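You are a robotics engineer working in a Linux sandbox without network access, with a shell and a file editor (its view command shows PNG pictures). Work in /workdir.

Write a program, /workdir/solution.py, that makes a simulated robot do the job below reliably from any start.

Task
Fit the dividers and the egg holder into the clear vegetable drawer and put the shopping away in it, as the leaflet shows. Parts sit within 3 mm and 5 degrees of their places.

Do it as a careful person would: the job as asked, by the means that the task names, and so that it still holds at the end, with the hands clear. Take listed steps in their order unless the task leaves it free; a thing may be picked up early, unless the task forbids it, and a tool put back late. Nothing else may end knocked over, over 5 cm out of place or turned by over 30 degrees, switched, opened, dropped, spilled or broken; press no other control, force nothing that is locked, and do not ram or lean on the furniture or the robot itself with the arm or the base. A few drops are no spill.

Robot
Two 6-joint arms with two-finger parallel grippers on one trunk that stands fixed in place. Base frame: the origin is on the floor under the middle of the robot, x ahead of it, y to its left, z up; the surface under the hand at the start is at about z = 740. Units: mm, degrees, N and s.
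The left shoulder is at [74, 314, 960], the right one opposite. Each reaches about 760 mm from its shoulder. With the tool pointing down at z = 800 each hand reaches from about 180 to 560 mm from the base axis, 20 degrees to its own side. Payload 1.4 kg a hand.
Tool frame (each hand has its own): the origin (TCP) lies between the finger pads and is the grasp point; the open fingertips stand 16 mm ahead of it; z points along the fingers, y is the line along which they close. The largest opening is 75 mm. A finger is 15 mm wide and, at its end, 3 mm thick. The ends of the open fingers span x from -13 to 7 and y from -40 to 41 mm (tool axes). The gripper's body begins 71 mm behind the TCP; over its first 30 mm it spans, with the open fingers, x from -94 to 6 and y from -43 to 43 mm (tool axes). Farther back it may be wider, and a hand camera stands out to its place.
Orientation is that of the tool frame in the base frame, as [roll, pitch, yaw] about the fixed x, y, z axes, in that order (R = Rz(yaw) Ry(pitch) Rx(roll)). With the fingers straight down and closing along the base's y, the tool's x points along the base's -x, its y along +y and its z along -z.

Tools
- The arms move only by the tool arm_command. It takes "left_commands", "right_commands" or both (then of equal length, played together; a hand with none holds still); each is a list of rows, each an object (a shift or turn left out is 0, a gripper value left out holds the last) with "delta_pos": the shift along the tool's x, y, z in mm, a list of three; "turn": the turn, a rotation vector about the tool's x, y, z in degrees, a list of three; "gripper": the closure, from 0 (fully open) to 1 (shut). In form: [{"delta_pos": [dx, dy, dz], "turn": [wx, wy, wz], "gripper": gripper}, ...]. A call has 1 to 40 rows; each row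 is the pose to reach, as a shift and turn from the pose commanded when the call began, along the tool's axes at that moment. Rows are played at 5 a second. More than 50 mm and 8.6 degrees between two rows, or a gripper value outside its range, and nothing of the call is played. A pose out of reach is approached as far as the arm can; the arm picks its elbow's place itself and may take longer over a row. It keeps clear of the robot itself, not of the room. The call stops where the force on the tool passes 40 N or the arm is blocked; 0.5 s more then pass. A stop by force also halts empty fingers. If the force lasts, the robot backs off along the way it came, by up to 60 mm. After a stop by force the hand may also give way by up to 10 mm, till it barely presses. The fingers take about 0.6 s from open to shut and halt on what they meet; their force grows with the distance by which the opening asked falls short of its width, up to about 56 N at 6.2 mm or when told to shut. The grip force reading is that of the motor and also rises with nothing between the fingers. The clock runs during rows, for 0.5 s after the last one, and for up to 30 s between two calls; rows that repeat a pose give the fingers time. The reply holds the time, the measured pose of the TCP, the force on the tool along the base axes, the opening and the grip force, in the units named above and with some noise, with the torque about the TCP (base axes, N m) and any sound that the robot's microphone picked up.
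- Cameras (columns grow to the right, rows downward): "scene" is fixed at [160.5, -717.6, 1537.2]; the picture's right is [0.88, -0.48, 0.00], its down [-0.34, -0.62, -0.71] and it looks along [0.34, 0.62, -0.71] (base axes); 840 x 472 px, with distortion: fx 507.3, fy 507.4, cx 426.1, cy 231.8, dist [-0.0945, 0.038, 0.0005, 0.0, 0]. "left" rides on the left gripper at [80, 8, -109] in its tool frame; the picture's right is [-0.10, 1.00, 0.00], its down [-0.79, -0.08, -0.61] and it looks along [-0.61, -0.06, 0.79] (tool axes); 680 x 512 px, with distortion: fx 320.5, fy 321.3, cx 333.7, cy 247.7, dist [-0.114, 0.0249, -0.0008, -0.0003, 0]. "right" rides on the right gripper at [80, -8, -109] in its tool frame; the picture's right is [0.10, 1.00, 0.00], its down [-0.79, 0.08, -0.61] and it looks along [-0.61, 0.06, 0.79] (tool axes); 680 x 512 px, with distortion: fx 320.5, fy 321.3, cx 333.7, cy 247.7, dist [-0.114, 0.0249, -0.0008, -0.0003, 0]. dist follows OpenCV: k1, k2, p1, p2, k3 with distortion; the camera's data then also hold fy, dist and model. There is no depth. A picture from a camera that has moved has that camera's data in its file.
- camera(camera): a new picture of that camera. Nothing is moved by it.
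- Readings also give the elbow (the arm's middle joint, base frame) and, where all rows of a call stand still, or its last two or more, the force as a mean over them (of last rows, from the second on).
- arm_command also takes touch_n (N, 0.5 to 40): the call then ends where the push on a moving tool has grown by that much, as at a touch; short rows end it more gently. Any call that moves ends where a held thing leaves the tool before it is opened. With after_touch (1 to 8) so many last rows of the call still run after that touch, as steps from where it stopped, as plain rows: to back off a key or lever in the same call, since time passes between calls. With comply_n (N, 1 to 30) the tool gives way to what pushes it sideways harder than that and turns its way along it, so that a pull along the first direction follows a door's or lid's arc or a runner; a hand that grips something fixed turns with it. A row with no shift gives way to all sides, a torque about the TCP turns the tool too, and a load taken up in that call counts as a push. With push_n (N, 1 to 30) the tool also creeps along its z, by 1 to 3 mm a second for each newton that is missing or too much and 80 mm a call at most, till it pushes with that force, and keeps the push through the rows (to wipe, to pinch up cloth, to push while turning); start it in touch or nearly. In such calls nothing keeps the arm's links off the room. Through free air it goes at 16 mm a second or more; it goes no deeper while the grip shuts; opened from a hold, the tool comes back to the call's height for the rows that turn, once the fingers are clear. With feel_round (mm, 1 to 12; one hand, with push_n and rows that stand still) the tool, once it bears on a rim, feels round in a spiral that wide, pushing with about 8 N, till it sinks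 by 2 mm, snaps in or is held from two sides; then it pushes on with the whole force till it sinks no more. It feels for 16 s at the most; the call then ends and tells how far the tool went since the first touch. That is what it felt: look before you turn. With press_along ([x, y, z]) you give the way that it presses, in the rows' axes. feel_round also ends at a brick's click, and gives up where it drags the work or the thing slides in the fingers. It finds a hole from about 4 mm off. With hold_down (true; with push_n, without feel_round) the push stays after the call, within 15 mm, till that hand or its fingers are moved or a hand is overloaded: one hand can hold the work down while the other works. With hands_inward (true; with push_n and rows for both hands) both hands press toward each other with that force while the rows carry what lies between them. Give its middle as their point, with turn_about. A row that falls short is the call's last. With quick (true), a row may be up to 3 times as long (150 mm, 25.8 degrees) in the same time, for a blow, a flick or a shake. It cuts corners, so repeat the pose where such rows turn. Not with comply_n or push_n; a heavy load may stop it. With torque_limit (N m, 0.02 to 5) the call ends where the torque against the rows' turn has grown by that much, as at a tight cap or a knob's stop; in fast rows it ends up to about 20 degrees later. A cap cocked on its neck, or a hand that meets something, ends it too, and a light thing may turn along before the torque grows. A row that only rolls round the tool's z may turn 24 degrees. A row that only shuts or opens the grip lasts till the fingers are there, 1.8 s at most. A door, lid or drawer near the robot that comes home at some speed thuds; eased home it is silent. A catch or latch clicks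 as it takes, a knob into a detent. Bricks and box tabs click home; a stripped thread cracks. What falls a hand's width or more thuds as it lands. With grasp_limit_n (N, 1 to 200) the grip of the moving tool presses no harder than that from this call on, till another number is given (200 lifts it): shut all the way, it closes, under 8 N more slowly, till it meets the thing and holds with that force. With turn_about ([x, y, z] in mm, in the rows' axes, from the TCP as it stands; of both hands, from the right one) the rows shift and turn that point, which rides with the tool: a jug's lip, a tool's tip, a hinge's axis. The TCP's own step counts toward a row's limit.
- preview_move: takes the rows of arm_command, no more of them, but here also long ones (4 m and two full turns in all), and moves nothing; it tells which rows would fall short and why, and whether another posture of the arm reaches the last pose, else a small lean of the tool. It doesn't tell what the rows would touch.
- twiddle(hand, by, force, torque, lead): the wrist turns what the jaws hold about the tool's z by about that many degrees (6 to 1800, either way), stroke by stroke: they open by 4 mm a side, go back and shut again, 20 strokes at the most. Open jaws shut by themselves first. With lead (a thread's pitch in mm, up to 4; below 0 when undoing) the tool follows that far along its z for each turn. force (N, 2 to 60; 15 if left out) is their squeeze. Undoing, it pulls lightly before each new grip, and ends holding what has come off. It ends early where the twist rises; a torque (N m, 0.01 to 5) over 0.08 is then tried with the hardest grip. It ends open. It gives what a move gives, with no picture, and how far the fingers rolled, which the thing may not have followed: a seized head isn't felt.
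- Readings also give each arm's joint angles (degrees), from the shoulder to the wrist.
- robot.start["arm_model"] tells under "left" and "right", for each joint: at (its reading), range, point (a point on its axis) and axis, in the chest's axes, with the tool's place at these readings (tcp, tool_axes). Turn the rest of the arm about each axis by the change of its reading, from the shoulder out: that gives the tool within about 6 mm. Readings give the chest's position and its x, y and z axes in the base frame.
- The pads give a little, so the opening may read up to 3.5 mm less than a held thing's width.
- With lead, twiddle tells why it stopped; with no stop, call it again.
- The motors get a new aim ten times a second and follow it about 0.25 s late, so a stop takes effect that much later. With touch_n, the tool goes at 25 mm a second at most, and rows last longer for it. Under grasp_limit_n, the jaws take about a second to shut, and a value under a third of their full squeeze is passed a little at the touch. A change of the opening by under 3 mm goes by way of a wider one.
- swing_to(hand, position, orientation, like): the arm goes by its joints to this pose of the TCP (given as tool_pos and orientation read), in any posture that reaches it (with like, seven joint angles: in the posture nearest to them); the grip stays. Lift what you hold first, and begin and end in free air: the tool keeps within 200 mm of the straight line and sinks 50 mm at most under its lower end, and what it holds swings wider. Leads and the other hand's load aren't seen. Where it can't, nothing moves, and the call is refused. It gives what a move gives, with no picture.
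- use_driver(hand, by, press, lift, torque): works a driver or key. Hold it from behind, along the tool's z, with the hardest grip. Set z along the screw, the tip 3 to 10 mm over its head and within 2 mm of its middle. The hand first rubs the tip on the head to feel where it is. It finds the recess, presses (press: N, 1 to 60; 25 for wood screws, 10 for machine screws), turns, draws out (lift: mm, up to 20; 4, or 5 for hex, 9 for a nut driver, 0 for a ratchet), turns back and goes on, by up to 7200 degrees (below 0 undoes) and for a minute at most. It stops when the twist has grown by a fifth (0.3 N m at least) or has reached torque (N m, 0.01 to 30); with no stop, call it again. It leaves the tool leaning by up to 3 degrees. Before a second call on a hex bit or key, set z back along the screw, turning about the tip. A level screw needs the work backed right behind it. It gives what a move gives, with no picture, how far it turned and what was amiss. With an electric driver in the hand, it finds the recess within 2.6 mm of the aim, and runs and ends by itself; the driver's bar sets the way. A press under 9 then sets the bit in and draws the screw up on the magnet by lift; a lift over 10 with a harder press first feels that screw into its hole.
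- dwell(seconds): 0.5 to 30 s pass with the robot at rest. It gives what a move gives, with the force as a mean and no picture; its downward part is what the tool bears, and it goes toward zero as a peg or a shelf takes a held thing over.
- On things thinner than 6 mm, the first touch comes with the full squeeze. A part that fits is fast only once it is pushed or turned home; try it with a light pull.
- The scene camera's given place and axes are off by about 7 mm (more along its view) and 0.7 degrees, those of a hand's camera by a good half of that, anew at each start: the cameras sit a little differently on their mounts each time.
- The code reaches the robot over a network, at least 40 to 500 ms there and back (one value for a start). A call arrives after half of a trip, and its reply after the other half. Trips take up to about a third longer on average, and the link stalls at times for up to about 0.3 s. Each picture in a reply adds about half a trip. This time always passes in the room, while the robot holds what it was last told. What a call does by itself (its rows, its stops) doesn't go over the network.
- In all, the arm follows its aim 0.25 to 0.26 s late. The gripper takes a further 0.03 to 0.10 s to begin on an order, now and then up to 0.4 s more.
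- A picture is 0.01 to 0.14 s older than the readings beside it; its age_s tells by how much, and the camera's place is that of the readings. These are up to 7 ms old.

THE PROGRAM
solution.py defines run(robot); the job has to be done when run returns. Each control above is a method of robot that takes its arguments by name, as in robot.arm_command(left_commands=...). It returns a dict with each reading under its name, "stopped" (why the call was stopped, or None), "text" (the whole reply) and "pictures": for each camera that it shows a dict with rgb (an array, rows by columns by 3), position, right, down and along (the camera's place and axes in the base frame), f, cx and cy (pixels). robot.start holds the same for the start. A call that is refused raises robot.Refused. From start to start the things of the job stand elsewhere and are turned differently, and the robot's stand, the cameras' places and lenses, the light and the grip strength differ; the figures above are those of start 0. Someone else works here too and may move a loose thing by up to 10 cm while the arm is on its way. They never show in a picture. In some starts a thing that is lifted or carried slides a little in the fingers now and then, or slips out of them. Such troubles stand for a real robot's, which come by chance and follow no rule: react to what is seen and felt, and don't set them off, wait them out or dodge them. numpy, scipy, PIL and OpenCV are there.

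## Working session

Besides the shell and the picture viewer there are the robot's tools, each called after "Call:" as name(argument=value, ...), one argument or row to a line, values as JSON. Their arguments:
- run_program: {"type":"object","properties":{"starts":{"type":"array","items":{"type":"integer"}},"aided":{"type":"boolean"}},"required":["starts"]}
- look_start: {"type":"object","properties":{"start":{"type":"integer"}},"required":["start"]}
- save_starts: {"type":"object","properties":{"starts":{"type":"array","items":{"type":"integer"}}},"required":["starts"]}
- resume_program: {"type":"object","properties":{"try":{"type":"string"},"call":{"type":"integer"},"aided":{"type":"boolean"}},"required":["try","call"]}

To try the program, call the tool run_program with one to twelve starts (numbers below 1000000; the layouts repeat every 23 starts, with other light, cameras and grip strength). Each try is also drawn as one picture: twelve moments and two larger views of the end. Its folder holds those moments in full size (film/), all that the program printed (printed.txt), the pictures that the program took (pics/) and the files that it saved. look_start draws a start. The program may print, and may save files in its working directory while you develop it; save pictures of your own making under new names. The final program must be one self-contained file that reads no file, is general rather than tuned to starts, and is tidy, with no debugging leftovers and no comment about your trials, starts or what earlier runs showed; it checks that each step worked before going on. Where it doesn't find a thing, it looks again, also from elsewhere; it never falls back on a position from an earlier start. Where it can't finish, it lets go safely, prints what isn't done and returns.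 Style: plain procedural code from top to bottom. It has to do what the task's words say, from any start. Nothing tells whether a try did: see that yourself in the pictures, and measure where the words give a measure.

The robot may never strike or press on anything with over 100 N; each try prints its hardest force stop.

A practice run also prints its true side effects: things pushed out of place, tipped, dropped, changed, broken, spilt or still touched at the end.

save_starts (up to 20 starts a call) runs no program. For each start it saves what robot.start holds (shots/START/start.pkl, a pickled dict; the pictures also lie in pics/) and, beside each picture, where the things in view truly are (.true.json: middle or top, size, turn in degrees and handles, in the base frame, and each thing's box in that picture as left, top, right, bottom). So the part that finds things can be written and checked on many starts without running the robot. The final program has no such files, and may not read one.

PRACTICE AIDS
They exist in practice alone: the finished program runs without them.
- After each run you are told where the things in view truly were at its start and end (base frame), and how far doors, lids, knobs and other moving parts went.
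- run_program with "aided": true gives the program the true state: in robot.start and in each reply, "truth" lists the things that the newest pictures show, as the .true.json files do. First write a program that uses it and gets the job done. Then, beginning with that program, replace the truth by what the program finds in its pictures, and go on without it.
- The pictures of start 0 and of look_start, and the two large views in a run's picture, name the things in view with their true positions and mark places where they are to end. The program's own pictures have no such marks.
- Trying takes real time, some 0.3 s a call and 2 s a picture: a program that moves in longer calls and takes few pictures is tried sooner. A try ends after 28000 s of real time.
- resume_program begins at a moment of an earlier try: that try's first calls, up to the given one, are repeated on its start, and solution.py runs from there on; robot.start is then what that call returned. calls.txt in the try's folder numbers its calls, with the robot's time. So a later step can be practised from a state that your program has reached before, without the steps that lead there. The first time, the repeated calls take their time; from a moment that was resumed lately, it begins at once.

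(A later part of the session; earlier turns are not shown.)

```bash
cd /workdir && cat dev/src/20_shapes.py
```

```text
# ---------------------------------------------------------------- what the things look like
# A thing's frame lies in the middle of its underside, x along its length and z up.
# The drawer's x points away from its handle.

TABLE_Z = 740.0

# Ranges of log brightness, red against blue, and green, each relative to the table's wood.
COLOURS = {
    'clear': [(-0.3, 1.0), (-0.75, -0.3), (-0.08, 0.08)],
    'green': [(-0.4, 1.2), (-0.8, -0.25), (0.13, 0.45)],
    'white': [(0.3, 1.6), (-0.75, -0.4), (-0.08, 0.06)],
    'paper': [(0.4, 1.7), (-0.7, -0.3), (-0.05, 0.08)],
    'shell': [(-0.3, 0.9), (-0.12, 0.3), (-0.05, 0.07)],
    'lit shell': [(0.3, 0.9), (-0.12, 0.25), (-0.05, 0.07)],
    'orange': [(-0.6, 0.9), (0.55, 2.8), (0.0, 0.9)],
    'peel': [(-1.0, 0.9), (0.2, 2.8), (-0.2, 0.9)],
    'cream': [(0.0, 1.6), (-0.55, -0.12), (-0.02, 0.2)],
    'pale': [(0.55, 1.6), (-0.55, -0.2), (0.0, 0.1)],
    'leaf': [(0.2, 1.4), (-0.35, 0.1), (0.11, 0.3)],
    'pulp': [(-0.2, 0.85), (-0.45, -0.15), (-0.04, 0.06)],
    'blue': [(-0.5, 0.8), (-2.0, -0.9), (-0.15, 0.12)],
    'bottle': [(-0.5, 1.5), (-2.0, -0.3), (-0.15, 0.12)],
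    'label': [(-0.4, 0.9), (-0.45, 0.2), (-0.7, -0.12)],
    'wrapper': [(-0.4, 1.6), (-0.55, 0.2), (-0.7, 0.2)],
    'dark': [(-2.0, -0.15), (-0.8, -0.1), (-0.12, 0.06)],
}
COLOUR = {name: k for k, name in enumerate(COLOURS)}
COLOUR_RANGE = np.array(list(COLOURS.values()), np.float32)
COLOUR_SOFT = np.array([0.2, 0.08, 0.035], np.float32)


def edge_rows(points, first, second, colour, one_sided=False, radius=0.0):
    """Edge samples: the point, the normals of the two faces that meet there, the colour, whether
    the edge counts only while its first face is turned to the camera, and how it is rounded."""
    points, first, second = (a.reshape(-1, 3) for a in np.broadcast_arrays(points, first, second))
    return np.c_[points - radius * (first + second), first, second,
                 np.tile([COLOUR[colour], one_sided, radius], (len(points), 1))]


def box_edges(half, centre, colour, radii=(0, 0, 0), keep=lambda first, second: True, one_sided=False):
    """Edges of a box. radii: of its lower, upright and upper edges; keep chooses by the faces' normals."""
    half, faces, rows = np.array(half, float), [Y, -Y, X, -X, Z, -Z], []
    for k, first in enumerate(faces):
        for second in faces[k // 2 * 2 + 2:]:
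            if keep(first, second):
                along = np.cross(first, second) * half
                count = int(np.ceil(norm(along) / 1.7))
                steps = (np.arange(count)[:, None] + 0.5) / count * 2 - 1
                points = centre + (first + second) * half + steps * along
                rows.append(edge_rows(points, first, second, colour, one_sided, radii[int(second[2]) + 1]))
    return np.vstack(rows)


def skin_edges(rings, colour):
    """Edges of a mesh given as a stack of rings that run anticlockwise about the stack's way."""
    beside = np.roll(rings, -1, 1)
    face = unit(np.cross(beside[1:] - rings[:-1], rings[1:] - beside[:-1]))
    return np.vstack([edge_rows((rings[1:] + rings[:-1]) / 2, np.roll(face, 1, 1), face, colour),
                      edge_rows((rings + beside)[1:-1] / 2, face[:-1], face[1:], colour)])


def lathe(profile, count=28, squareness=2.0):
    """Rings about z from a profile of (radius, z), with long stretches divided."""
    profile = np.array(profile, float)
    parts = [np.linspace(a, b, int(abs(b[1] - a[1]) / 5) + 1, endpoint=False)
             for a, b in zip(profile, profile[1:])]
    radius, z = np.vstack(parts + [profile[-1]]).T
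    angle = np.arange(count) * 2 * np.pi / count
    ring = np.c_[np.cos(angle), np.sin(angle)]
    ring /= (abs(ring) ** squareness).sum(1, keepdims=True) ** (1 / squareness)
    return np.dstack([radius[:, None, None] * ring, np.tile(z[:, None], count)])


def oval(radius, half_height, squareness, taper=0.0):
    """Profile of a superellipse that stands on z = 0 and narrows upward by taper."""
    angle = np.linspace(-np.pi / 2, np.pi / 2, 19)
    out, up = np.cos(angle), np.sin(angle)
    scale = (abs(out) ** squareness + abs(up) ** squareness) ** (-1 / squareness)
    return np.c_[radius * out * scale * (1 - taper * up * scale), half_height * (1 + up * scale)]


def tray_edges(half_length, half_width, top, sheet, holes, hole_radius, colour):
    """A sheet with round holes that stands on a leg along each long side."""
    rows = [box_edges((half_length, half_width, sheet / 2), (0, 0, top - sheet / 2), colour,
                      keep=lambda first, second: second[2] > 0 or first[1] == 0),
            box_edges((half_length, half_width, top / 2), (0, 0, top / 2), colour,
                      keep=lambda first, second: second[2] <= 0 and first[1] != 0, one_sided=True)]
    ring = spin(Z, np.arange(0, 360, 12.0))[:, :3, 0]
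    for x, y in holes:
        rows.append(edge_rows((x, y, top) + hole_radius * ring, Z, -ring, colour))
        rows.append(edge_rows((x, y, top - sheet) + hole_radius * ring, -Z, -ring, colour))
    return np.vstack(rows)


def solid(half, centre, corner=0.0, rounding=0.0):
    """A box with rounded corners (seen from above) and rounded top and bottom edges."""
    return [*centre, *half, corner, rounding]


def solid_distance(solids, points):
    """Signed distance from points, given relative to each solid's middle."""
    corner, rounding = solids[..., 6], solids[..., 7]
    beyond = abs(points) - solids[..., 3:6]

    def rounded(a, b, radius):
        a, b = a + radius, b + radius
        return np.hypot(np.maximum(a, 0), np.maximum(b, 0)) + np.minimum(np.maximum(a, b), 0) - radius

    return rounded(rounded(beyond[..., 0], beyond[..., 1], corner), beyond[..., 2], rounding)


def kind_of(edges, solids, spots, period=0, rough=0.2):
    """spots: points on it with the colour that they show, the first one on its z axis.
    period: the turn about z after which it looks the same (0: it is round).
    rough: how far its true outline may lie from the edges."""
    edges, solids = np.vstack(edges), np.array(solids, float)
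    spots = np.array([(*point, COLOUR[colour]) for point, colour in spots], float)
    around = solids[0, :2] + (solids[0, 3:5] + 15) * np.delete(np.stack(grid([-1, 0, 1], [-1, 0, 1]), -1), 4, 0)
    return dict(edges=edges, solids=solids, period=period, rough=rough, size=norm(edges[:, :2]).max(), spots=spots,
                around=np.c_[around, np.tile(spots[0, 2:], (8, 1))])


def divider_kind(length, ribs=()):
    solids = [solid((length / 2, 2, 35), (0, 0, 35))] + [solid((5.6, 3, 30), (x, 5 * side, 30)) for x, side in ribs]
    spots = [((x * length, 0, 55), 'green') for x in (0, -0.4, -0.2, 0.2, 0.4)]
    return kind_of([box_edges((length / 2 - 0.4, 1.9, 34.4), (0, 0, 35), 'green')], solids, spots, 360 if ribs else 180)


def drawer_kind():
    handle = ((5.6, 79.4, 8.6), (-126, 0, 73.8))
    edges = [box_edges((119.7, 190, 42.2), (0, 0, 42.2), 'clear', (2.2, 5.4, 0)), box_edges(*handle, 'white', (0.5, 0.5, 0.5))]
    solids = [solid((120, 190, 1.5), (0, 0, 1.5)), solid(*handle)]
    for side in (1, -1):
        solids += [solid((1.5, 190, 42.5), (118.5 * side, 0, 42.5)), solid((120, 1.5, 42.5), (0, 188.5 * side, 42.5)),
                   solid((5.6, 3, 33.5), (LONG_SLOT, 184 * side, 33.5)),
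                   solid((3, 5.6, 33.5), (-114, CROSS_SLOT * side, 33.5))]
    solids.append(solid((3, 5.6, 33.5), (114, SHORT_SLOT, 33.5)))
    spots = [((x, y, 20), 'clear') for x, y in zip(*grid([0, -100, 100], [0, -165, 165]))]
    return kind_of(edges, solids, spots, 360)


def holder_kind():
    tab = ((19.5, 1.7, 14), (0, 0, 35.3))
    edges = [tray_edges(71.2, 53, 21.5, 0.8, HOLDER_HOLES, 18, 'white'),
             box_edges(*tab, 'white', keep=lambda first, second: second[2] >= 0)]
    spots = [((x, y, 22), 'white') for x, y in zip(*grid([0, -64, -30, 30, 64], [0]))]
    spots += [((x, y, 22), 'white') for x, y in zip(*grid([-23, 23], [-45, 45]))]
    return kind_of(edges, [solid((71, 53, 11), (0, 0, 11)), solid(*tab)], spots, 180)


def carton_kind():
    spots = [((x, y, 22), 'pulp') for x, y in [(0, 0), *zip(*grid([-90, -33, 33, 90], [-54, 0, 54]))]]
    return kind_of([tray_edges(98.1, 62, 21.2, 1.3, CARTON_HOLES, 18.1, 'pulp')], [solid((98, 62, 11), (0, 0, 11))], spots, 180)


def leaflet_kind():
    """A board that leans back from its lower edge, which is the frame's y axis."""
    tipped = spin(Y, 30.0)
    edges = box_edges((1, 210, 150), (1, 0, 155), 'paper')
    edges = edges[edges[:, 2] < 160]
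    edges[:, :9] = (edges[:, :9].reshape(-1, 3) @ tipped[:3, :3].T).reshape(-1, 9)
    steps = [solid((12, 210, 13), tipped[:3, 2] * up + 8 * X) for up in span(13, 340, 28)]
    spots = [(tipped[:3, 2] * up + y * Y, 'paper') for y, up in zip(*grid([0, -203, 203], [6, 90]))]
    return kind_of([edges], [solid((95, 210, 2), (95, 0, 2))] + steps, spots, 360)


def round_kind(profile, colour, solids, spots, rough):
    return kind_of([skin_edges(lathe(profile), colour)], solids, spots, 0, rough)


def lying(rings, height):
    """Rings about z laid along x at a height."""
    return rings[..., [2, 0, 1]] + height * Z


LONG_SLOT, SHORT_SLOT, CROSS_SLOT = 42.0, -51.0, 62.5
HOLDER_HOLES = list(zip(*grid([-47, 0, 47], [-27, 27])))
CARTON_HOLES = list(zip(*grid([-66, 0, 66], [-33, 33])))
BOTTLE = [(0, 0), (14, 0), (19.2, 3), (19.2, 47.6), (13, 63.5), (13, 69)]
CAP = [(13, 68), (13, 72.3), (0, 72.3)]
RADISH = [(0, -89.2), (12.3, -86.3), (18.3, -74.8), (23.7, -50), (25.8, -19), (26.2, 14), (25.1, 48), (22.5, 69),
          (17.9, 80.6), (7.6, 84.4), (6.6, 89.2), (0, 89.2)]
CAKE = [(0, -61.9), (11.9, -61.4), (19, -57.4), (24.2, -48), (25, -30), (25, 30), (24.2, 48), (19, 57.4), (11.9, 61.4), (0, 61.9)]
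RACK_FLOOR = 4.5
RACK_PLACES = {'long divider': (0, 0), 'short divider': (0, 42), 'cross divider 1': (135, 42), 'cross divider 2': (-135, 42)}

KINDS = {
    'drawer': drawer_kind(),
    'long divider': divider_kind(370, [(CROSS_SLOT, 1), (-CROSS_SLOT, 1), (SHORT_SLOT, -1)]),
    'short divider': divider_kind(69),
    'cross divider': divider_kind(153),
    'egg holder': holder_kind(),
    'carton': carton_kind(),
    'leaflet': leaflet_kind(),
    'egg': round_kind(oval(21.1, 26.4, 2.13, 0.165) + (0, 1.6), 'shell',
                      [solid((21.5, 21.5, 23.5), (0, 0, 24), 21.5, 21.5), solid((17, 17, 17), (0, 0, 38), 17, 17)],
                      [((0, 0, 36), 'lit shell'), ((0, 0, 46), 'lit shell')], 0.3),
    'mandarin': round_kind(oval(25.7, 18.5, 3.3, 0.03) + (0, 2.1), 'peel', [solid((26.3, 26.3, 20), (0, 0, 20), 26.3, 14)],
                           [((x, y, 25), 'orange') for x, y in [(0, 0), *zip(*grid([-12, 12], [-12, 12]))]], 0.9),
    'bottle': kind_of([skin_edges(lathe(BOTTLE), 'bottle'), skin_edges(lathe(CAP), 'bottle')],
                      [solid((19.5, 19.5, 26), (0, 0, 26), 19.5, 2), solid((14, 14, 10), (0, 0, 62), 14, 1)],
                      [((0, 0, 72), 'blue'), ((0, 0, 55), 'bottle'), ((0, 0, 30), 'bottle')]),
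    'rice cake': kind_of([skin_edges(lying(lathe(CAKE, 28, 3.2) * (1, 0.68, 1), 18.6), 'cream')],
                         [solid((62, 25, 18), (0, 0, 18), 18, 12)],
                         [((0, 0, 26), 'wrapper')] + [((x, y, 26), 'pale') for x, y in zip(*grid([-44, 44], [-8, 8]))]
                         + [((x, y, 34), 'label') for x, y in zip(*grid([-6, 6], [-12, 12]))], 180, 0.6),
    'radish': kind_of([skin_edges(lying(lathe(RADISH), 24.8), 'cream')], [solid((90, 26, 25), (0, 0, 25), 25, 25)],
                      [((x, 0, 30), 'pale') for x in (0, -70, -35, 30)] + [((72, 0, 30), 'leaf')], 360, 0.8),
}
# What can topple: how high its middle then lies, and by how much it may be tipped.
TOPPLES = {'egg': (22.5, [30, 60, 88]), 'bottle': (19.2, [90])}


def sort_of(name):
    """Things of one kind are told apart by a number after its name."""
    return name.rstrip(' 123456')


def middle_of(name):
    """The middle of a thing's body in its own frame, as a shift."""
    return shift(*KINDS[sort_of(name)]['solids'][0, :3])


def toppled(name, tilt, yaw):
    """A thing tipped over toward a heading, in the frame of the place under its middle."""
    return shift(0, 0, TOPPLES[sort_of(name)][0]) @ spin(Z, yaw) @ spin(Y, tilt) @ inverse(middle_of(name))


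def rack_kind():
    """The rack is known by the dividers that stand in it; its frame lies under the long one."""
    edges, spots = [], []
    for name, (x, y) in RACK_PLACES.items():
        kind = KINDS[sort_of(name)]
        edges.append(kind['edges'][kind['edges'][:, 2] > 25] + np.r_[x, y, RACK_FLOOR, np.zeros(9)])
        spots += [(spot[:3] + (x, y, RACK_FLOOR), 'green') for spot in kind['spots']]
    return kind_of(edges, [solid((220, 35, 10), (0, 21, 10))], spots, 360)


KINDS['rack'] = rack_kind()

# A finger, by tool z: where its far edge is (tool x) and how thick it is.
FINGER = np.array([(-66, -98, 23), (-54, -98, 23), (-50, -80, 22), (-42, -62, 19), (-30, -43, 14.5), (-20, -36.5, 10.3),
                   (-10, -30.2, 6.3), (0, -23.9, 4.45), (8, -18.2, 3.1), (16, -10.9, 1.5)], float)
FINGER_NEAR = 6.5
PAD = 1.3


def finger_corners(z):
    """The corners of a shut finger's cross-sections."""
    far, thick = (np.interp(z, FINGER[:, 0], FINGER[:, k]) for k in (1, 2))
    near, inner, outer = FINGER_NEAR + 0 * z, PAD + 0 * z, PAD + thick
    return np.array([(near, inner, z), (near, outer, z), (far, outer, z), (far, inner, z)]).transpose(2, 0, 1)


def fingers_kind():
    """The open fingers, whose outline tells where a hand's camera sits."""
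    rings = finger_corners(span(-30, 16, 2)) + FULL_OPEN / 2 * Y
    one = np.vstack([skin_edges(rings, 'dark')[:4 * (len(rings) - 1)], edge_rows(rings[-1, :2].mean(0), X, Z, 'dark')])
    return dict(edges=np.vstack([one, one * np.r_[np.tile([1, -1, 1], 3), 1, 1, 1]]), size=FULL_OPEN / 2, rough=0.2)


KINDS['fingers'] = fingers_kind()


def finger_points():
    """Points along a finger's edges and on its back, close enough that no wall fits between them."""
    edges = finger_corners(np.r_[span(16, -30, 3.3), span(-32, -54, 2), -60, -68])
    points = [edges[:, 1], edges[:, 2], edges[::2, 0], edges[::2, 3]]
    for corners in finger_corners(np.r_[16, 10, 2, -8, -18, -28, -38, -46, -54, -68]):
        points.append(np.linspace(corners[1], corners[2], 7)[1:-1])
    return np.vstack(points)


def body_balls():
    """The gripper's rail, motor and camera, as balls (tool x, y, z and radius)."""
    camera = carry(shift(88.5, 0, -120) @ spin(Y, -37.7), np.stack(grid([-7, 7], [-14, 0, 14], [-7, 7]), -1))
    parts = [(*grid(span(-86, -5, 17), span(-32, 32, 17), [-79]), 14), (*grid([-44], [0], [-105, -125, -145, -165]), 32),
             (*grid(span(-10, 74, 12), [0], [-123]), 9), (*camera.T, 7)]
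    return np.vstack([np.stack(np.broadcast_arrays(*part), -1) for part in parts])


FINGER_POINTS, BODY_BALLS = finger_points(), body_balls()


def hand_balls(opening):
    """The whole hand at an opening, as balls in the tool frame."""
    finger = np.c_[FINGER_POINTS + opening / 2 * Y, np.zeros(len(FINGER_POINTS))]
    return np.vstack([finger, finger * (1, -1, 1, 1), BODY_BALLS])


def arm_balls(hand, q):
    """The arm's links as balls in the base frame; q may be a stack."""
    at = [link[..., :3, 3] for link in arm_links(hand, q)[0]]
    balls = []
    for start, end, radius, count in [(at[0] - 70 * Z, at[1], 50, 2), (at[1], at[2], 45, 7), (at[2], at[3], 48, 7),
                                      (at[3], at[4], 42, 3)]:
        for share in np.linspace(0, 1, count):
            centre = start + share * (end - start)
            balls.append(np.concatenate([centre, np.full(centre.shape[:-1] + (1,), radius)], -1))
    return np.stack(balls, -2)
```

```bash
cd /workdir && cat dev/src/50_plan.py dev/src/55_places.py
```

```text
# ---------------------------------------------------------------- planning

def grip_style(spots, depths, leans, force, mass, zone=None):
    """spots: where the fingers may close on it (x, z), how wide it is there, and the cost of that.
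    depths: how far ahead of the tool's origin they may touch it. leans: of the closing line.
    zone: how far from its middle, and between which heights, it may be pinched if it is hard to reach."""
    return dict(spots=np.array(spots, float), depths=depths, leans=leans, force=force, mass=mass, zone=zone)


GRIPS = {
    'long divider': grip_style([(x, 60, 4, (x / 40) ** 2) for x in span(-120, 120, 10)], [0, 4], [0], 200, 0.1),
    'short divider': grip_style([(x, 59, 4, (x / 12) ** 2) for x in span(-24, 24, 8)], [0, 5, 10], [0], 200, 0.02),
    'cross divider': grip_style([(x, 58, 4, (x / 20) ** 2) for x in span(-45, 45, 15)], [0, 5], [0], 200, 0.04),
    'egg holder': grip_style([(x, 42, 3.4, (x / 8) ** 2) for x in (0, -7, 7)] + [(x, 45, 3.4, 6) for x in (-16, -13, 13, 16)],
                             [0, 4, 8, 12], [0], 200, 0.03, (14, 38, 46)),
    'egg': grip_style([(0, 25, 43, 0), (-3, 30, 43, 4), (-7, 35, 43, 14)], [2, 6, 9], span(-18, 18, 6), 6, 0.06, (0, 22, 31)),
    'mandarin': grip_style([(0, 21, 52, 0), (0, 26, 52, 0.5), (0, 29, 52, 3)], [2, 8], span(-14, 14, 7), 6, 0.08, (0, 17, 19)),
    'rice cake': grip_style([(x, 21, 50, (x / 12) ** 2) for x in (0, -12, 12)], [2, 6, 10], [0], 6, 0.22, (48, 15, 24)),
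    'radish': grip_style([(x, 25, 52, ((x - 3) / 12) ** 2) for x in (3, -9, 15)], [2, 6, 10], [0, -12, 12], 20, 0.3, (60, 22, 28)),
    'bottle': grip_style([(0, 42, 38.4, 0), (0, 47, 38.4, 1)], [2, 6, 10], [0], 15, 0.08, (0, 25, 47)),
}


def turns_of(name):
    """The turns about its z that leave a thing looking the same, as a column of poses."""
    return spin(Z, np.arange(0, 360, THINGS[name]['kind']['period'] or 10.0))[:, None]


def is_toppled(name):
    return sort_of(name) in TOPPLES and slant(where(name)) > 35


def grasps_of(name):
    """Ways to hold a thing: tool poses in its frame, by turn and style, with each style's width and cost."""
    grip, period = GRIPS[sort_of(name)], THINGS[name]['kind']['period']
    tilts = span(-120, 140, 5) if is_toppled(name) else span(-45, 70, 5)
    spot, depth, lean, tilt, turn = grid(range(len(grip['spots'])), grip['depths'], grip['leans'], tilts, [0, 180] if period == 360 else [0])
    x, z, width, cost = grip['spots'][spot.astype(int)].T
    styles = shift(x, 0, z) @ spin(Z, turn) @ spin(X, lean) @ spin(-Y, tilt) @ DOWN @ shift(2, 0, -depth)
    cost = cost + (depth / 7) ** 2 + (lean / 14) ** 2 + ((tilt - 10) / 40) ** 2
    aloft = shift(0, 0, 2 * TABLE_Z)
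    solids = THINGS[name]['kind']['solids']
    itself = aloft @ shift(*solids[:, :3].T), solids
    for across in np.unique(width):
        shut, ajar = (clearance(aloft @ styles[width == across], hand_balls(across + gap), itself) for gap in (2, 14))
        cost[width == across] += np.where(shut > 0.5, tight(ajar), np.inf)
    able = np.isfinite(cost)
    return turns_of(name) @ styles[able], width[able], cost[able]


def obstacles(*leave_out):
    return room_solids([name for name in shaped_things() if name not in leave_out and THINGS[name]['parent'] not in ARMS])


def clearance(poses, balls, solids, enough=12.0):
    """For each pose of a set of balls: how far they stay from the table and the solids."""
    if len(poses) > 1 and len(poses) * balls.shape[-2] > 60000:
        halves = zip(np.array_split(poses, 2), np.array_split(balls, 2) if balls.ndim == 3 else [balls] * 2)
        return np.concatenate([clearance(*half, solids, enough) for half in halves])
    points = carry(poses, balls[..., :3])
    radii = np.broadcast_to(balls[..., 3], points.shape[:2])
    least = np.minimum((points[..., 2] - radii).min(1) - TABLE_Z, enough)
    owner, points, radii = np.indices(radii.shape)[0].ravel(), points.reshape(-1, 3), radii.ravel()
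    order = np.argsort(points[:, 2] - radii)
    owner, points, radii = owner[order], points[order], radii[order]
    lowest, middle, half = points[:, 2] - radii, (points.max(0) + points.min(0)) / 2, np.ptp(points, axis=0) / 2
    for pose, row in zip(*solids):
        extent = abs(pose[:3, :3]) @ row[3:6] + enough
        if (abs(pose[:3, 3] - middle) < half + extent + radii.max()).all():
            near = np.flatnonzero(abs(points[:np.searchsorted(lowest, pose[2, 3] + extent[2]), 0] - pose[0, 3])
                                  < extent[0] + radii.max())
            near = near[abs(points[near, 1] - pose[1, 3]) < extent[1] + radii[near]]
            np.minimum.at(least, owner[near], solid_distance(row, (points[near] - pose[:3, 3]) @ pose[:3, :3]) - radii[near])
    return least


def thing_balls(name, spacing=6):
    edges = THINGS[name]['kind']['edges']
    cells = np.unique(edges[:, :3] // spacing, axis=0, return_index=True)[1]
    return np.c_[edges[cells, :3], np.zeros(len(cells))]


def tight(room):
    """The cost of having only so many millimetres, or degrees of a joint, to spare."""
    return np.where(room > 0.3, 14 * np.exp(-np.maximum(room, 0) / 1.6), np.inf)


def cramped(room):
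    """The same, but it keeps on growing where there is no room."""
    return 14 * np.exp(-np.maximum(room, 0) / 1.6) - 9 * np.minimum(room, 0)


def near_edge(points):
    """Which points lie outside that part of the table on which things were seen to stand."""
    return FILTER['table'].find_simplex(points[..., :2]) < 0


def finger_way(tool):
    """The way up that slides the open fingers along what is between them."""
    closing = tool[..., :3, 1]
    return unit(Z - closing[..., 2:] * closing)


def level_above(name, pose):
    """The height at which a thing's underside is clear of all that is near this pose."""
    poses, rows = obstacles(name, 'leaflet')
    near = solid_distance(rows, carry(inverse(poses), pose[None, :3, 3])[:, 0]) < THINGS[name]['kind']['size'] + 70
    return max((poses[near, 2, 3] + rows[near, 5]).max(initial=0) + 8, pose[2, 3] + 45)


def hand_cost(hand, tools, openings, solids, lift, limit):
    """What it costs to have the hand at each pose and to lift it from there; infinite from the limit on."""
    cost = np.full(len(tools), np.inf)
    able = np.flatnonzero(joint_room(backward(hand, tools)) > -8)
    room = [joint_room(joints_for(hand, moved(tools[able], up * Z))) for up in (0, lift[able, None])]
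    cost[able] = tight(np.minimum(*room) / 1.5)
    for opening in np.unique(openings):
        balls = hand_balls(opening)
        for some in (balls[::7], balls):
            able = np.flatnonzero((cost < limit) & (openings == opening))
            if len(able):
                extra = tight(clearance(tools[able], some, solids))
                cost[able] += extra if some is balls else np.where(cost[able] + extra < limit[able], 0, np.inf)
    return np.where(cost < limit, cost, np.inf)


def plan_release(name, hand, held, widths, costs, goals, limit):
    """The cheapest goal, turn and style in which to let go of a thing, as their numbers, with the cost."""
    releases = where(goals['parent']) @ goals['releases']
    able = np.argsort(costs)[:min((costs < limit).sum(), 2000000 // len(held) // max(len(releases), 1))]
    before = goals['costs'][:, None, None] + np.zeros((len(held), 1)) + costs[able]
    order, around, best = np.argsort(before, None), obstacles(name), None
    level = level_above(name, where(goals['parent']) @ goals['rests'][0])
    for start in range(0, len(order), 4000):
        some = order[start:start + 4000]
        some = some[before.flat[some] < limit]
        if len(some) == 0:
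            break
        goal, turn, style = np.unravel_index(some, before.shape)
        style = able[style]
        total = before.flat[some] + hand_cost(hand, releases[goal] @ held[turn, style], widths[style] + 4, around,
                                              level - releases[goal, 2, 3], limit - before.flat[some])
        k = np.argmin(total)
        if total[k] < limit:
            limit, best = total[k], (goal[k], turn[k], style[k])
    return best, limit


def plan_move(name, goals, limit):
    """The cheapest way for either hand to take a thing to one of the goals, or None."""
    held, widths, costs = grasps_of(name)
    pose, plan = where(name), None
    tools = (pose @ held).reshape(-1, 4, 4)
    lift = np.full(len(tools), level_above(name, pose) - pose[2, 3])
    for hand in sorted(ARMS, key=lambda hand: norm(SHOULDER[hand] - pose[:3, 3])):
        picks = hand_cost(hand, tools, np.tile(widths + 8, len(held)), obstacles(name), lift,
                          np.tile(limit - costs, len(held))).reshape(held.shape[:2])
        best, limit = plan_release(name, hand, held, widths, picks.min(0) + costs, goals, limit)
        if best:
            style = best[2]
            plan = dict(hand=hand, grasp=held[np.argmin(picks[:, style]), style], width=widths[style], cost=limit)
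            DEBUG(plan.update(best=best, held=held[best[1:]], parts=(costs[style], picks[:, style].min(), goals['costs'][best[0]])))
    return plan


def least_cost(name, goals):
    """What putting a thing at one of the goals would cost if it could be taken in any way."""
    limit, grasps = 40, grasps_of(name)
    for hand in ARMS:
        limit = plan_release(name, hand, *grasps, goals, limit)[1]
    return limit


def slim_hand(hand, opening):
    """The hand's balls with just its own camera's cube, for when every millimetre counts."""
    cube = carry(THINGS[hand + ' camera']['base'], np.stack(grid([-9, 0, 9], [-9, 0, 9], [-21, -12, -3]), -1))
    return np.vstack([hand_balls(opening)[:-12], np.c_[cube, np.ones(len(cube))]])


def plan_pinch(name, hand):
    """Searches, by ever finer random tries, for a way to pinch a thing that is hard to reach."""
    grip, pose, solids = GRIPS[sort_of(name)], where(name), obstacles()
    (aside, lowest, highest), width, leans = grip['zone'], grip['spots'][0, 2], 2.1 * max(grip['leans'])
    lengthy = bool(THINGS[name]['kind']['period'])
    opening = min(width + 10 + 15 * lengthy, FULL_OPEN)
    low, high = np.array([[-180, -leans, -10, -aside, lowest, -8, 0], [180, leans, 70, aside, highest, 9, 27]])
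    if is_toppled(name):
        low[2], high[2] = -120, 140
    tries = RANDOM.uniform(low, high, (6000, 7))
    for scatter in 0.07 * 0.7 ** np.arange(10):
        turn, lean, tilt, x, z, near, depth = tries.T
        grasps = shift(x, 0, z) @ spin(Z, turn) @ spin(X, lean) @ spin(-Y, tilt) @ DOWN @ shift(-near, 0, -depth)
        beyond = np.array([near - FINGER_NEAR, depth - FINGER[-1, 0]])
        off_pad = norm(np.maximum(beyond, 0).T) + np.minimum(beyond.max(0), 0)
        askew = lengthy * abs((turn + 90) % 180 - 90)
        unsafe = 9 * np.exp(off_pad / 4.5) + (askew / 15) ** 2 + (x / 22) ** 2
        cost = unsafe + (lean / 16) ** 2 + cramped(joint_room(joints_for(hand, pose @ grasps)) / 1.2)
        some = np.argsort(cost)[:500]
        tools = pose @ grasps[some]
        room = np.min([clearance(moved(tools, up * finger_way(tools)), slim_hand(hand, opening), solids) for up in (0, 15, 30)], 0)
        cost = cost[some] + cramped(room) + 20 * (room < 0.5)
        best = some[np.argsort(cost)[:30]]
        plan = dict(hand=hand, grasp=grasps[best[0]], width=width, opening=opening, cost=cost.min(), askew=askew[best[0]])
        DEBUG(plan.update(values=tries[best[0]], off_pad=off_pad[best[0]], parts=[unsafe[best[0]]]))
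        drawn = tries[RANDOM.choice(best, 700)] + RANDOM.normal(size=(700, 7)) * (high - low) * scatter * (0.4, 1, 1, 1, 2, 2, 2)
        tries = np.vstack([tries[best], np.c_[drawn[:, 0], drawn.clip(low, high)[:, 1:]]])
    return plan


def plan_slide(name, hand):
    """Where the hand should slide the thing that it pinches, to have it nearer and turned lengthwise."""
    tool, held, period = where(hand), relative(name, hand), THINGS[name]['kind']['period']
    inward = np.degrees(np.arctan2(*(SHOULDER[hand] - tool[:3, 3])[1::-1]))
    aside, length, turn = grid(span(-75, 75, 15), span(20, 160, 20), span(-45, 45, 15) if period else [0])
    offsets, cost = length[:, None] * spin(Z, inward + aside)[:, :3, 0], abs(turn) / 30
    for share in span(0.125, 1, 0.125):
        tools = moved(spin(Z, share * turn) @ moved(tool, -tool[:3, 3]), tool[:3, 3] + share * offsets + 4 * Z)
        room = np.minimum(clearance(tools, slim_hand(hand, ARMS[hand]['opening'] + 8), obstacles(name)),
                          clearance(moved(tools @ held, 6 * Z), thing_balls(name), obstacles(name)))
        cost = cost + cramped(room - 2) + cramped(joint_room(joints_for(hand, tools)) + 4)
    ends = tools @ held
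    radial = (ends[:, :3, 3] - SHOULDER[hand]) * (1, 1, 0)
    crosswise = bool(period) * abs((unit(radial) * ends[:, :3, 1]).sum(1))
    return tools[np.argmin(cost + norm(radial) / 10 + 8 * crosswise + 20 * near_edge(ends[:, :3, 3]))]


def raised(hand, tool, offset):
    """The tool's pose shifted; where the arm is too short for that, it is also tipped a little outward."""
    outward = unit((tool[:3, 3] - SHOULDER[hand]) * (1, 1, 0))
    tools = moved(spin(np.cross(outward, Z), span(0, 16, 1)) @ moved(tool, -tool[:3, 3]), tool[:3, 3] + offset)
    return tools[np.argmax(joint_room(joints_for(hand, tools)) > 0.8)]


def best_opening(name, tool, width, least):
    """The opening that leaves the fingers as much room outside as inside."""
    gaps = span(least, min(FULL_OPEN - width, 24), 1.5)
    room = np.array([clearance(tool[None], hand_balls(width + gap)[:-len(BODY_BALLS)], obstacles(name))[0] for gap in gaps])
    return width + gaps[np.argmax(np.minimum(room + 1, gaps / 2) + gaps / 100)]


def robot_balls(hand, q=None):
    """A whole arm and its hand as balls in the base frame, for one posture or a stack."""
    q = ARMS[hand]['joints'] if q is None else q
    balls = hand_balls(ARMS[hand]['opening'])
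    balls = np.vstack([balls[:-len(BODY_BALLS):8] + (0, 0, 0, 4), BODY_BALLS[:-12:2] + (0, 0, 0, 3), BODY_BALLS[-12:]])
    held = ARMS[hand]['holds']
    if held:
        carried = thing_balls(held)[::2]
        balls = np.vstack([balls, np.c_[carry(inverse(where(hand)) @ where(held), carried[:, :3]), carried[:, 3] + 2]])
    points = carry(true_tool(hand, q), balls[:, :3])
    return np.concatenate([np.concatenate([points, np.broadcast_to(balls[:, 3:], points.shape[:-1] + (1,))], -1),
                           arm_balls(hand, q)], -2)


def free_room(hand, q, others):
    """For a stack of postures: the room to the table, the things and other balls (the other arm)."""
    balls = robot_balls(hand, q)
    room = clearance(np.tile(np.eye(4), (len(q), 1, 1)), balls, obstacles(), 40)
    for other in others[::2]:
        room = np.minimum(room, (norm(balls[..., :3] - other[:3]) - balls[..., 3]).min(1) - other[3] - 15)
    return room


def between(hand, start, end, step):
    """Joint angles after start up to end, with the tool moving at most step mm and step / 5 degrees."""
    tools = forward(hand, np.linspace(start, end, 11))
    six = to_six(inverse(tools[:-1]) @ tools[1:])
    longest = 10 * max(norm(six[:, :3]).max(), 5 * norm(six[:, 3:]).max())
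    return np.linspace(start, end, int(longest / step) + 2)[1:]


def ways_up(hand, q):
    """The posture itself and postures above it, some drawn toward the shoulder."""
    tool = true_tool(hand, q)
    inward = unit((SHOULDER[hand] - tool[:3, 3]) * (1, 1, 0))
    up, back = grid([40, 90, 150, 220], [0, 40, 100, 180])
    raised = joints_for(hand, moved(tool, up[:, None] * Z + back[:, None] * inward))
    return np.vstack([q, raised[joint_room(raised) > 2]])


def route(hand, end):
    """Joint angles to pass on a short free way to a posture; None where there is none."""
    start, others = ARMS[hand]['joints'], robot_balls(OTHER[hand])
    ends = true_tool(hand, np.array([start, end]))[:, :3, 3]
    at_ends = free_room(hand, np.array([start, end]), others)
    checked = {}

    def shortfall(a, b):
        if (key := (a.tobytes(), b.tobytes())) not in checked:
            q = between(hand, a, b, 15)
            wanted = (np.minimum(at_ends, 10) - 2 + 0.25 * norm(true_tool(hand, q)[:, None, :3, 3] - ends)).min(1)
            checked[key] = (np.minimum(wanted, 25) - free_room(hand, q, others)).max()
        return checked[key]

    paths = [np.array([start, a, b, end]) for a in ways_up(hand, start) for b in ways_up(hand, end)]
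    paths.sort(key=lambda path: norm(np.diff(path, axis=0) * (1, 1, 1, 0.5, 0.3, 0.2)).sum())
    for slack in (0, 6):
        for path in paths:
            if all(shortfall(path[k], path[k + 1]) <= slack for k in (0, 2, 1)):
                return path[1:]
    return None


def viewpoint(hand, point, distance, others, turn=0.0, face=None):
    """A posture from which the hand's camera sees a point from about that far, or None.
    turn: how far to the side of the line from the shoulder it should look.
    face: the normal of a plate that it should not see edge on."""
    radial = np.degrees(np.arctan2(*(point - SHOULDER[hand])[1::-1]))
    far, steep, aside = grid(distance * np.array([0.85, 1, 1.2, 1.45, 1.8]), span(6, 62, 8), span(-75, 75, 15))
    camera = (inverse(where(hand)) @ where(hand + ' camera'))[:3, 3]
    eyes = point - far[:, None] * pointing(radial + aside, steep)[:, :3, 2]
    q = joints_for(hand, moved(pointing(radial + aside, steep - 17) @ shift(*-camera), eyes))
    cost = 8 * abs(np.log(far / distance)) + ((steep - 28) / 20) ** 2 + ((aside - turn) / 40) ** 2 + tight(joint_room(q) / 3 - 1)
    if face is not None:
        cost += 20 * np.maximum(0.55 - abs(unit(eyes - point) @ face), 0)
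    best = np.argsort(cost)[:250]
    best = best[np.isfinite(cost[best])]
    if len(best) == 0:
        return None
    sight = unit(eyes[best] - point)
    blocked = clearance(np.eye(4)[None].repeat(len(best), 0), np.concatenate(
        [point + sight[:, None] * span(45, 150, 3)[:, None], np.zeros((len(best), 36, 1))], -1), obstacles()) < 0
    cost = cost[best] + 3 * blocked + tight(free_room(hand, q[best], others) / 3 - 6)
    return q[best[np.argmin(cost)]] if np.isfinite(cost.min()) else None
# ---------------------------------------------------------------- where the leaflet puts things
# In the drawer's frame. The long divider runs across it; two cross dividers part the front into
# three compartments and the short one parts the back into two.

FLOOR, INNER_X, INNER_Y = 3.0, 117.0, 187.0
FRONT, BACK = (LONG_SLOT - 2 - INNER_X) / 2, (LONG_SLOT + 2 + INNER_X) / 2
OUTER_BAY = (CROSS_SLOT + 2 + INNER_Y) / 2
EGG_SEAT = 11.0
# Each compartment's middle, half its size, the turn of what lies in it, and their spots from the middle.
BAYS = {
    'mandarin': ((FRONT, 0), (78, 60), 0, list(zip(*grid([38, -38], [29, -29])))),
    'rice cake': ((FRONT, -OUTER_BAY), (78, 61), 0, [(0, -29), (0, 29)]),
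    'radish': ((BACK, (INNER_Y + SHORT_SLOT + 2) / 2), (36, 118), -90, [(0, 0)]),
    'bottle': ((BACK, (SHORT_SLOT - 2 - INNER_Y) / 2), (36, 67), 0, [(0, -31), (0, 31)]),
}
# How each may be let go of where the fingers have no room: shifts along x and y, heights and rolls.
LEEWAY = {
    'mandarin': (span(-16, 16, 4), [0, -3, 3], [0, 5, 10], [0]),
    'rice cake': ([0], span(-12, 12, 3), span(0, 40, 5), span(-24, 24, 8)),
    'radish': ([0, -3, 3], [0, -10, 10], span(0, 55, 5), span(-36, 36, 12)),
    'bottle': ([0, -5, 5], [0, -4, 4], [0], [0]),
}


def seats_of(name):
    """The poses in which things of this sort are to end, and the thing whose frame they are in."""
    sort = sort_of(name)
    if sort == 'long divider':
        return 'drawer', (shift(LONG_SLOT, 0, FLOOR) @ spin(Z, 90.0))[None]
    if sort in ('short divider', 'cross divider'):
        side, slots = (1, [SHORT_SLOT]) if sort == 'short divider' else (-1, [CROSS_SLOT, -CROSS_SLOT])
        seats = []
        for slot in slots:
            at_wall = np.array([side * INNER_X, slot])
            at_long = carry(relative('long divider', 'drawer'), np.array([[slot, -2 * side, 0]]))[0, :2]
            turn = np.degrees(np.arctan2(*(side * (at_wall - at_long))[::-1]))
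            seats.append(shift(*(at_wall + at_long) / 2, FLOOR) @ spin(Z, turn))
        return 'drawer', np.array(seats)
    if sort == 'egg holder':
        return 'drawer', shift(FRONT, OUTER_BAY, FLOOR)[None]
    if sort == 'egg':
        return 'egg holder', shift(*np.array(HOLDER_HOLES).T, EGG_SEAT)
    middle, _, turn, spots = BAYS[sort]
    return 'drawer', shift(*(middle + np.array(spots)).T, FLOOR) @ spin(Z, turn)


def seat_under(name):
    """The number of the seat that a thing takes up, however badly it sits there; None if it is in none."""
    parent, seats = seats_of(name)
    off = ((seats @ middle_of(name))[:, :3, 3] - (relative(name, parent) @ middle_of(name))[:3, 3]) * (1, 1, 0.5)
    return np.argmin(norm(off)) if norm(off).min() < 25 else None


def in_place(name, slack=0.0):
    """Whether a thing is known to sit where the leaflet shows it; slack is what a part may be off beyond the usual."""
    if name not in shaped_things() or THINGS[name]['parent'] in ARMS:
        return False
    sort, period = sort_of(name), THINGS[name]['kind']['period']
    parent, seats = seats_of(name)
    pose = relative(name, parent)
    off = inverse(seats[np.argmin(norm(seats[:, :3, 3] - pose[:3, 3]))]) @ pose
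    turned = abs((heading(off) + period / 2) % period - period / 2) if period else 0
    if sort == 'egg':
        return norm(off[:3, 3] + 20 * off[:3, 2] - 20 * Z) < 7 and slant(off) < 22
    if sort in BAYS:
        middle, half = BAYS[sort][:2]
        body = (pose @ middle_of(name))[:3, 3]
        low = body[2] < FLOOR + middle_of(name)[2, 3] + 9
        return (abs(body[:2] - middle) < half).all() and low and turned < 20 and (sort != 'bottle' or slant(off) < 12)
    top = carry(off, THINGS[name]['kind']['solids'][0, 3] * np.array([X, -X]))[:, 2].max()
    aside = 2.0 if sort == 'egg holder' else 2.8
    return norm(off[:2, 3]) < aside + slack and top < 3 + slack / 2 and max(turned, slant(off)) < 4 + slack / 2


def goals_of(name):
    """Where a thing may be let go of, where it then comes to rest, and what each choice costs."""
    sort = sort_of(name)
    parent, seats = seats_of(name)
    free = np.ones(len(seats), bool)
    for other in shaped_things():
        if other != name and sort_of(other) == sort and (in_place(other) or seat_under(other) is not None):
            free[np.argmin(np.where(free, norm(seats[:, :3, 3] - relative(other, parent)[:3, 3]), np.inf))] = False
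    if sort == 'egg' and (free & (seats[:, 0, 3] == 0)).any():
        free &= seats[:, 0, 3] == 0
    seats = seats[free][:1] if sort == 'rice cake' else seats[free]
    if sort == 'egg':
        seat, up = grid(range(len(seats)), [4, 7])
        rests = seats[seat.astype(int)]
        return dict(parent=parent, rests=rests, releases=moved(rests, up[:, None] * Z), costs=(up - 4) / 1.5)
    if sort not in LEEWAY:
        return dict(parent=parent, rests=seats, releases=seats, costs=np.zeros(len(seats)))
    seat, x, y, up, roll = grid(range(len(seats)), *LEEWAY[sort])
    rests, balls, axis = shift(x, y, 0) @ seats[seat.astype(int)], thing_balls(name), THINGS[name]['kind']['solids'][0, 2]
    releases = rests @ shift(0, 0, axis) @ spin(X, roll) @ shift(0, 0, -axis)
    lowest = carry(releases, balls[:, :3])[..., 2].min(1)
    releases = moved(releases, (lowest[np.argmin(abs(roll))] - lowest + up + 1.2)[:, None] * Z)
    room = [clearance(where(parent) @ moved(poses, 8 * Z), balls, obstacles(name)) for poses in (releases, rests)]
    costs = tight(np.minimum(room[0] + 1, room[1] + 4)) + (x * x + y * y) / 50 + up / 5 + (roll / 18) ** 2
    return dict(parent=parent, rests=rests, releases=releases, costs=costs)


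def one_goal(pose):
    return dict(parent=None, rests=pose[None], releases=pose[None], costs=np.zeros(1))


def carton_holes():
    return shift(*np.array(CARTON_HOLES).T, EGG_SEAT)


def stopovers(name):
    """Goals on the table, or in the carton, from which the thing can be taken anew with a better grip.
    What has toppled and can't be stood up at once is laid down, best with its top toward the robot."""
    parent, seats = seats_of(name)
    target, (poses, rows) = (where(parent) @ seats)[:, :3, 3].mean(0), obstacles(name)
    rests = on_table(*grid(span(240, 720, 20), span(-660, 560, 20), span(-90, 90, 45) if THINGS[name]['kind']['period'] else [0]))
    balls = thing_balls(name, 22)
    rests = rests[~near_edge(carry(rests, balls[:, :3])).any(1)]
    costs = tight(clearance(moved(rests, 100 * Z), balls, (moved(poses, 100 * Z), rows), 45) / 4 - 4)
    if sort_of(name) == 'egg' and 'carton' in shaped_things():
        holes = where('carton') @ carton_holes()
        rests = np.vstack([rests, holes])
        costs = np.r_[costs + 4, tight(clearance(holes, thing_balls(name), obstacles(name, 'carton'), 40) / 4 + 2)]
    if not is_toppled(name):
        costs[norm(rests[:, :3, 3] - where(name)[:3, 3]) < 30] = np.inf
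    costs = np.array([costs + ((norm((rests[:, :3, 3] - shoulder)[:, :2]) - 400) / 90) ** 2
                      + (max(norm((target - shoulder)[:2]) - 480, 0) / 60) ** 2 for shoulder in SHOULDER.values()])
    best = np.unique(np.argsort(costs)[:, :25])
    rests, costs = rests[best], costs[:, best].min(0) - costs.min()
    if is_toppled(name):
        flat = np.flatnonzero(rests[:, 2, 3] == TABLE_Z)[::4]
        yaws = np.arange(0, 360, 45.0)
        lying = rests[flat, None] @ toppled(name, 90.0, yaws)
        rests, costs = np.vstack([rests, *lying]), np.r_[costs, (costs[flat, None] + 12 + abs(yaws - 180) / 15).ravel()]
    return dict(parent=None, rests=rests, releases=moved(rests, 1.2 * Z), costs=costs)
```

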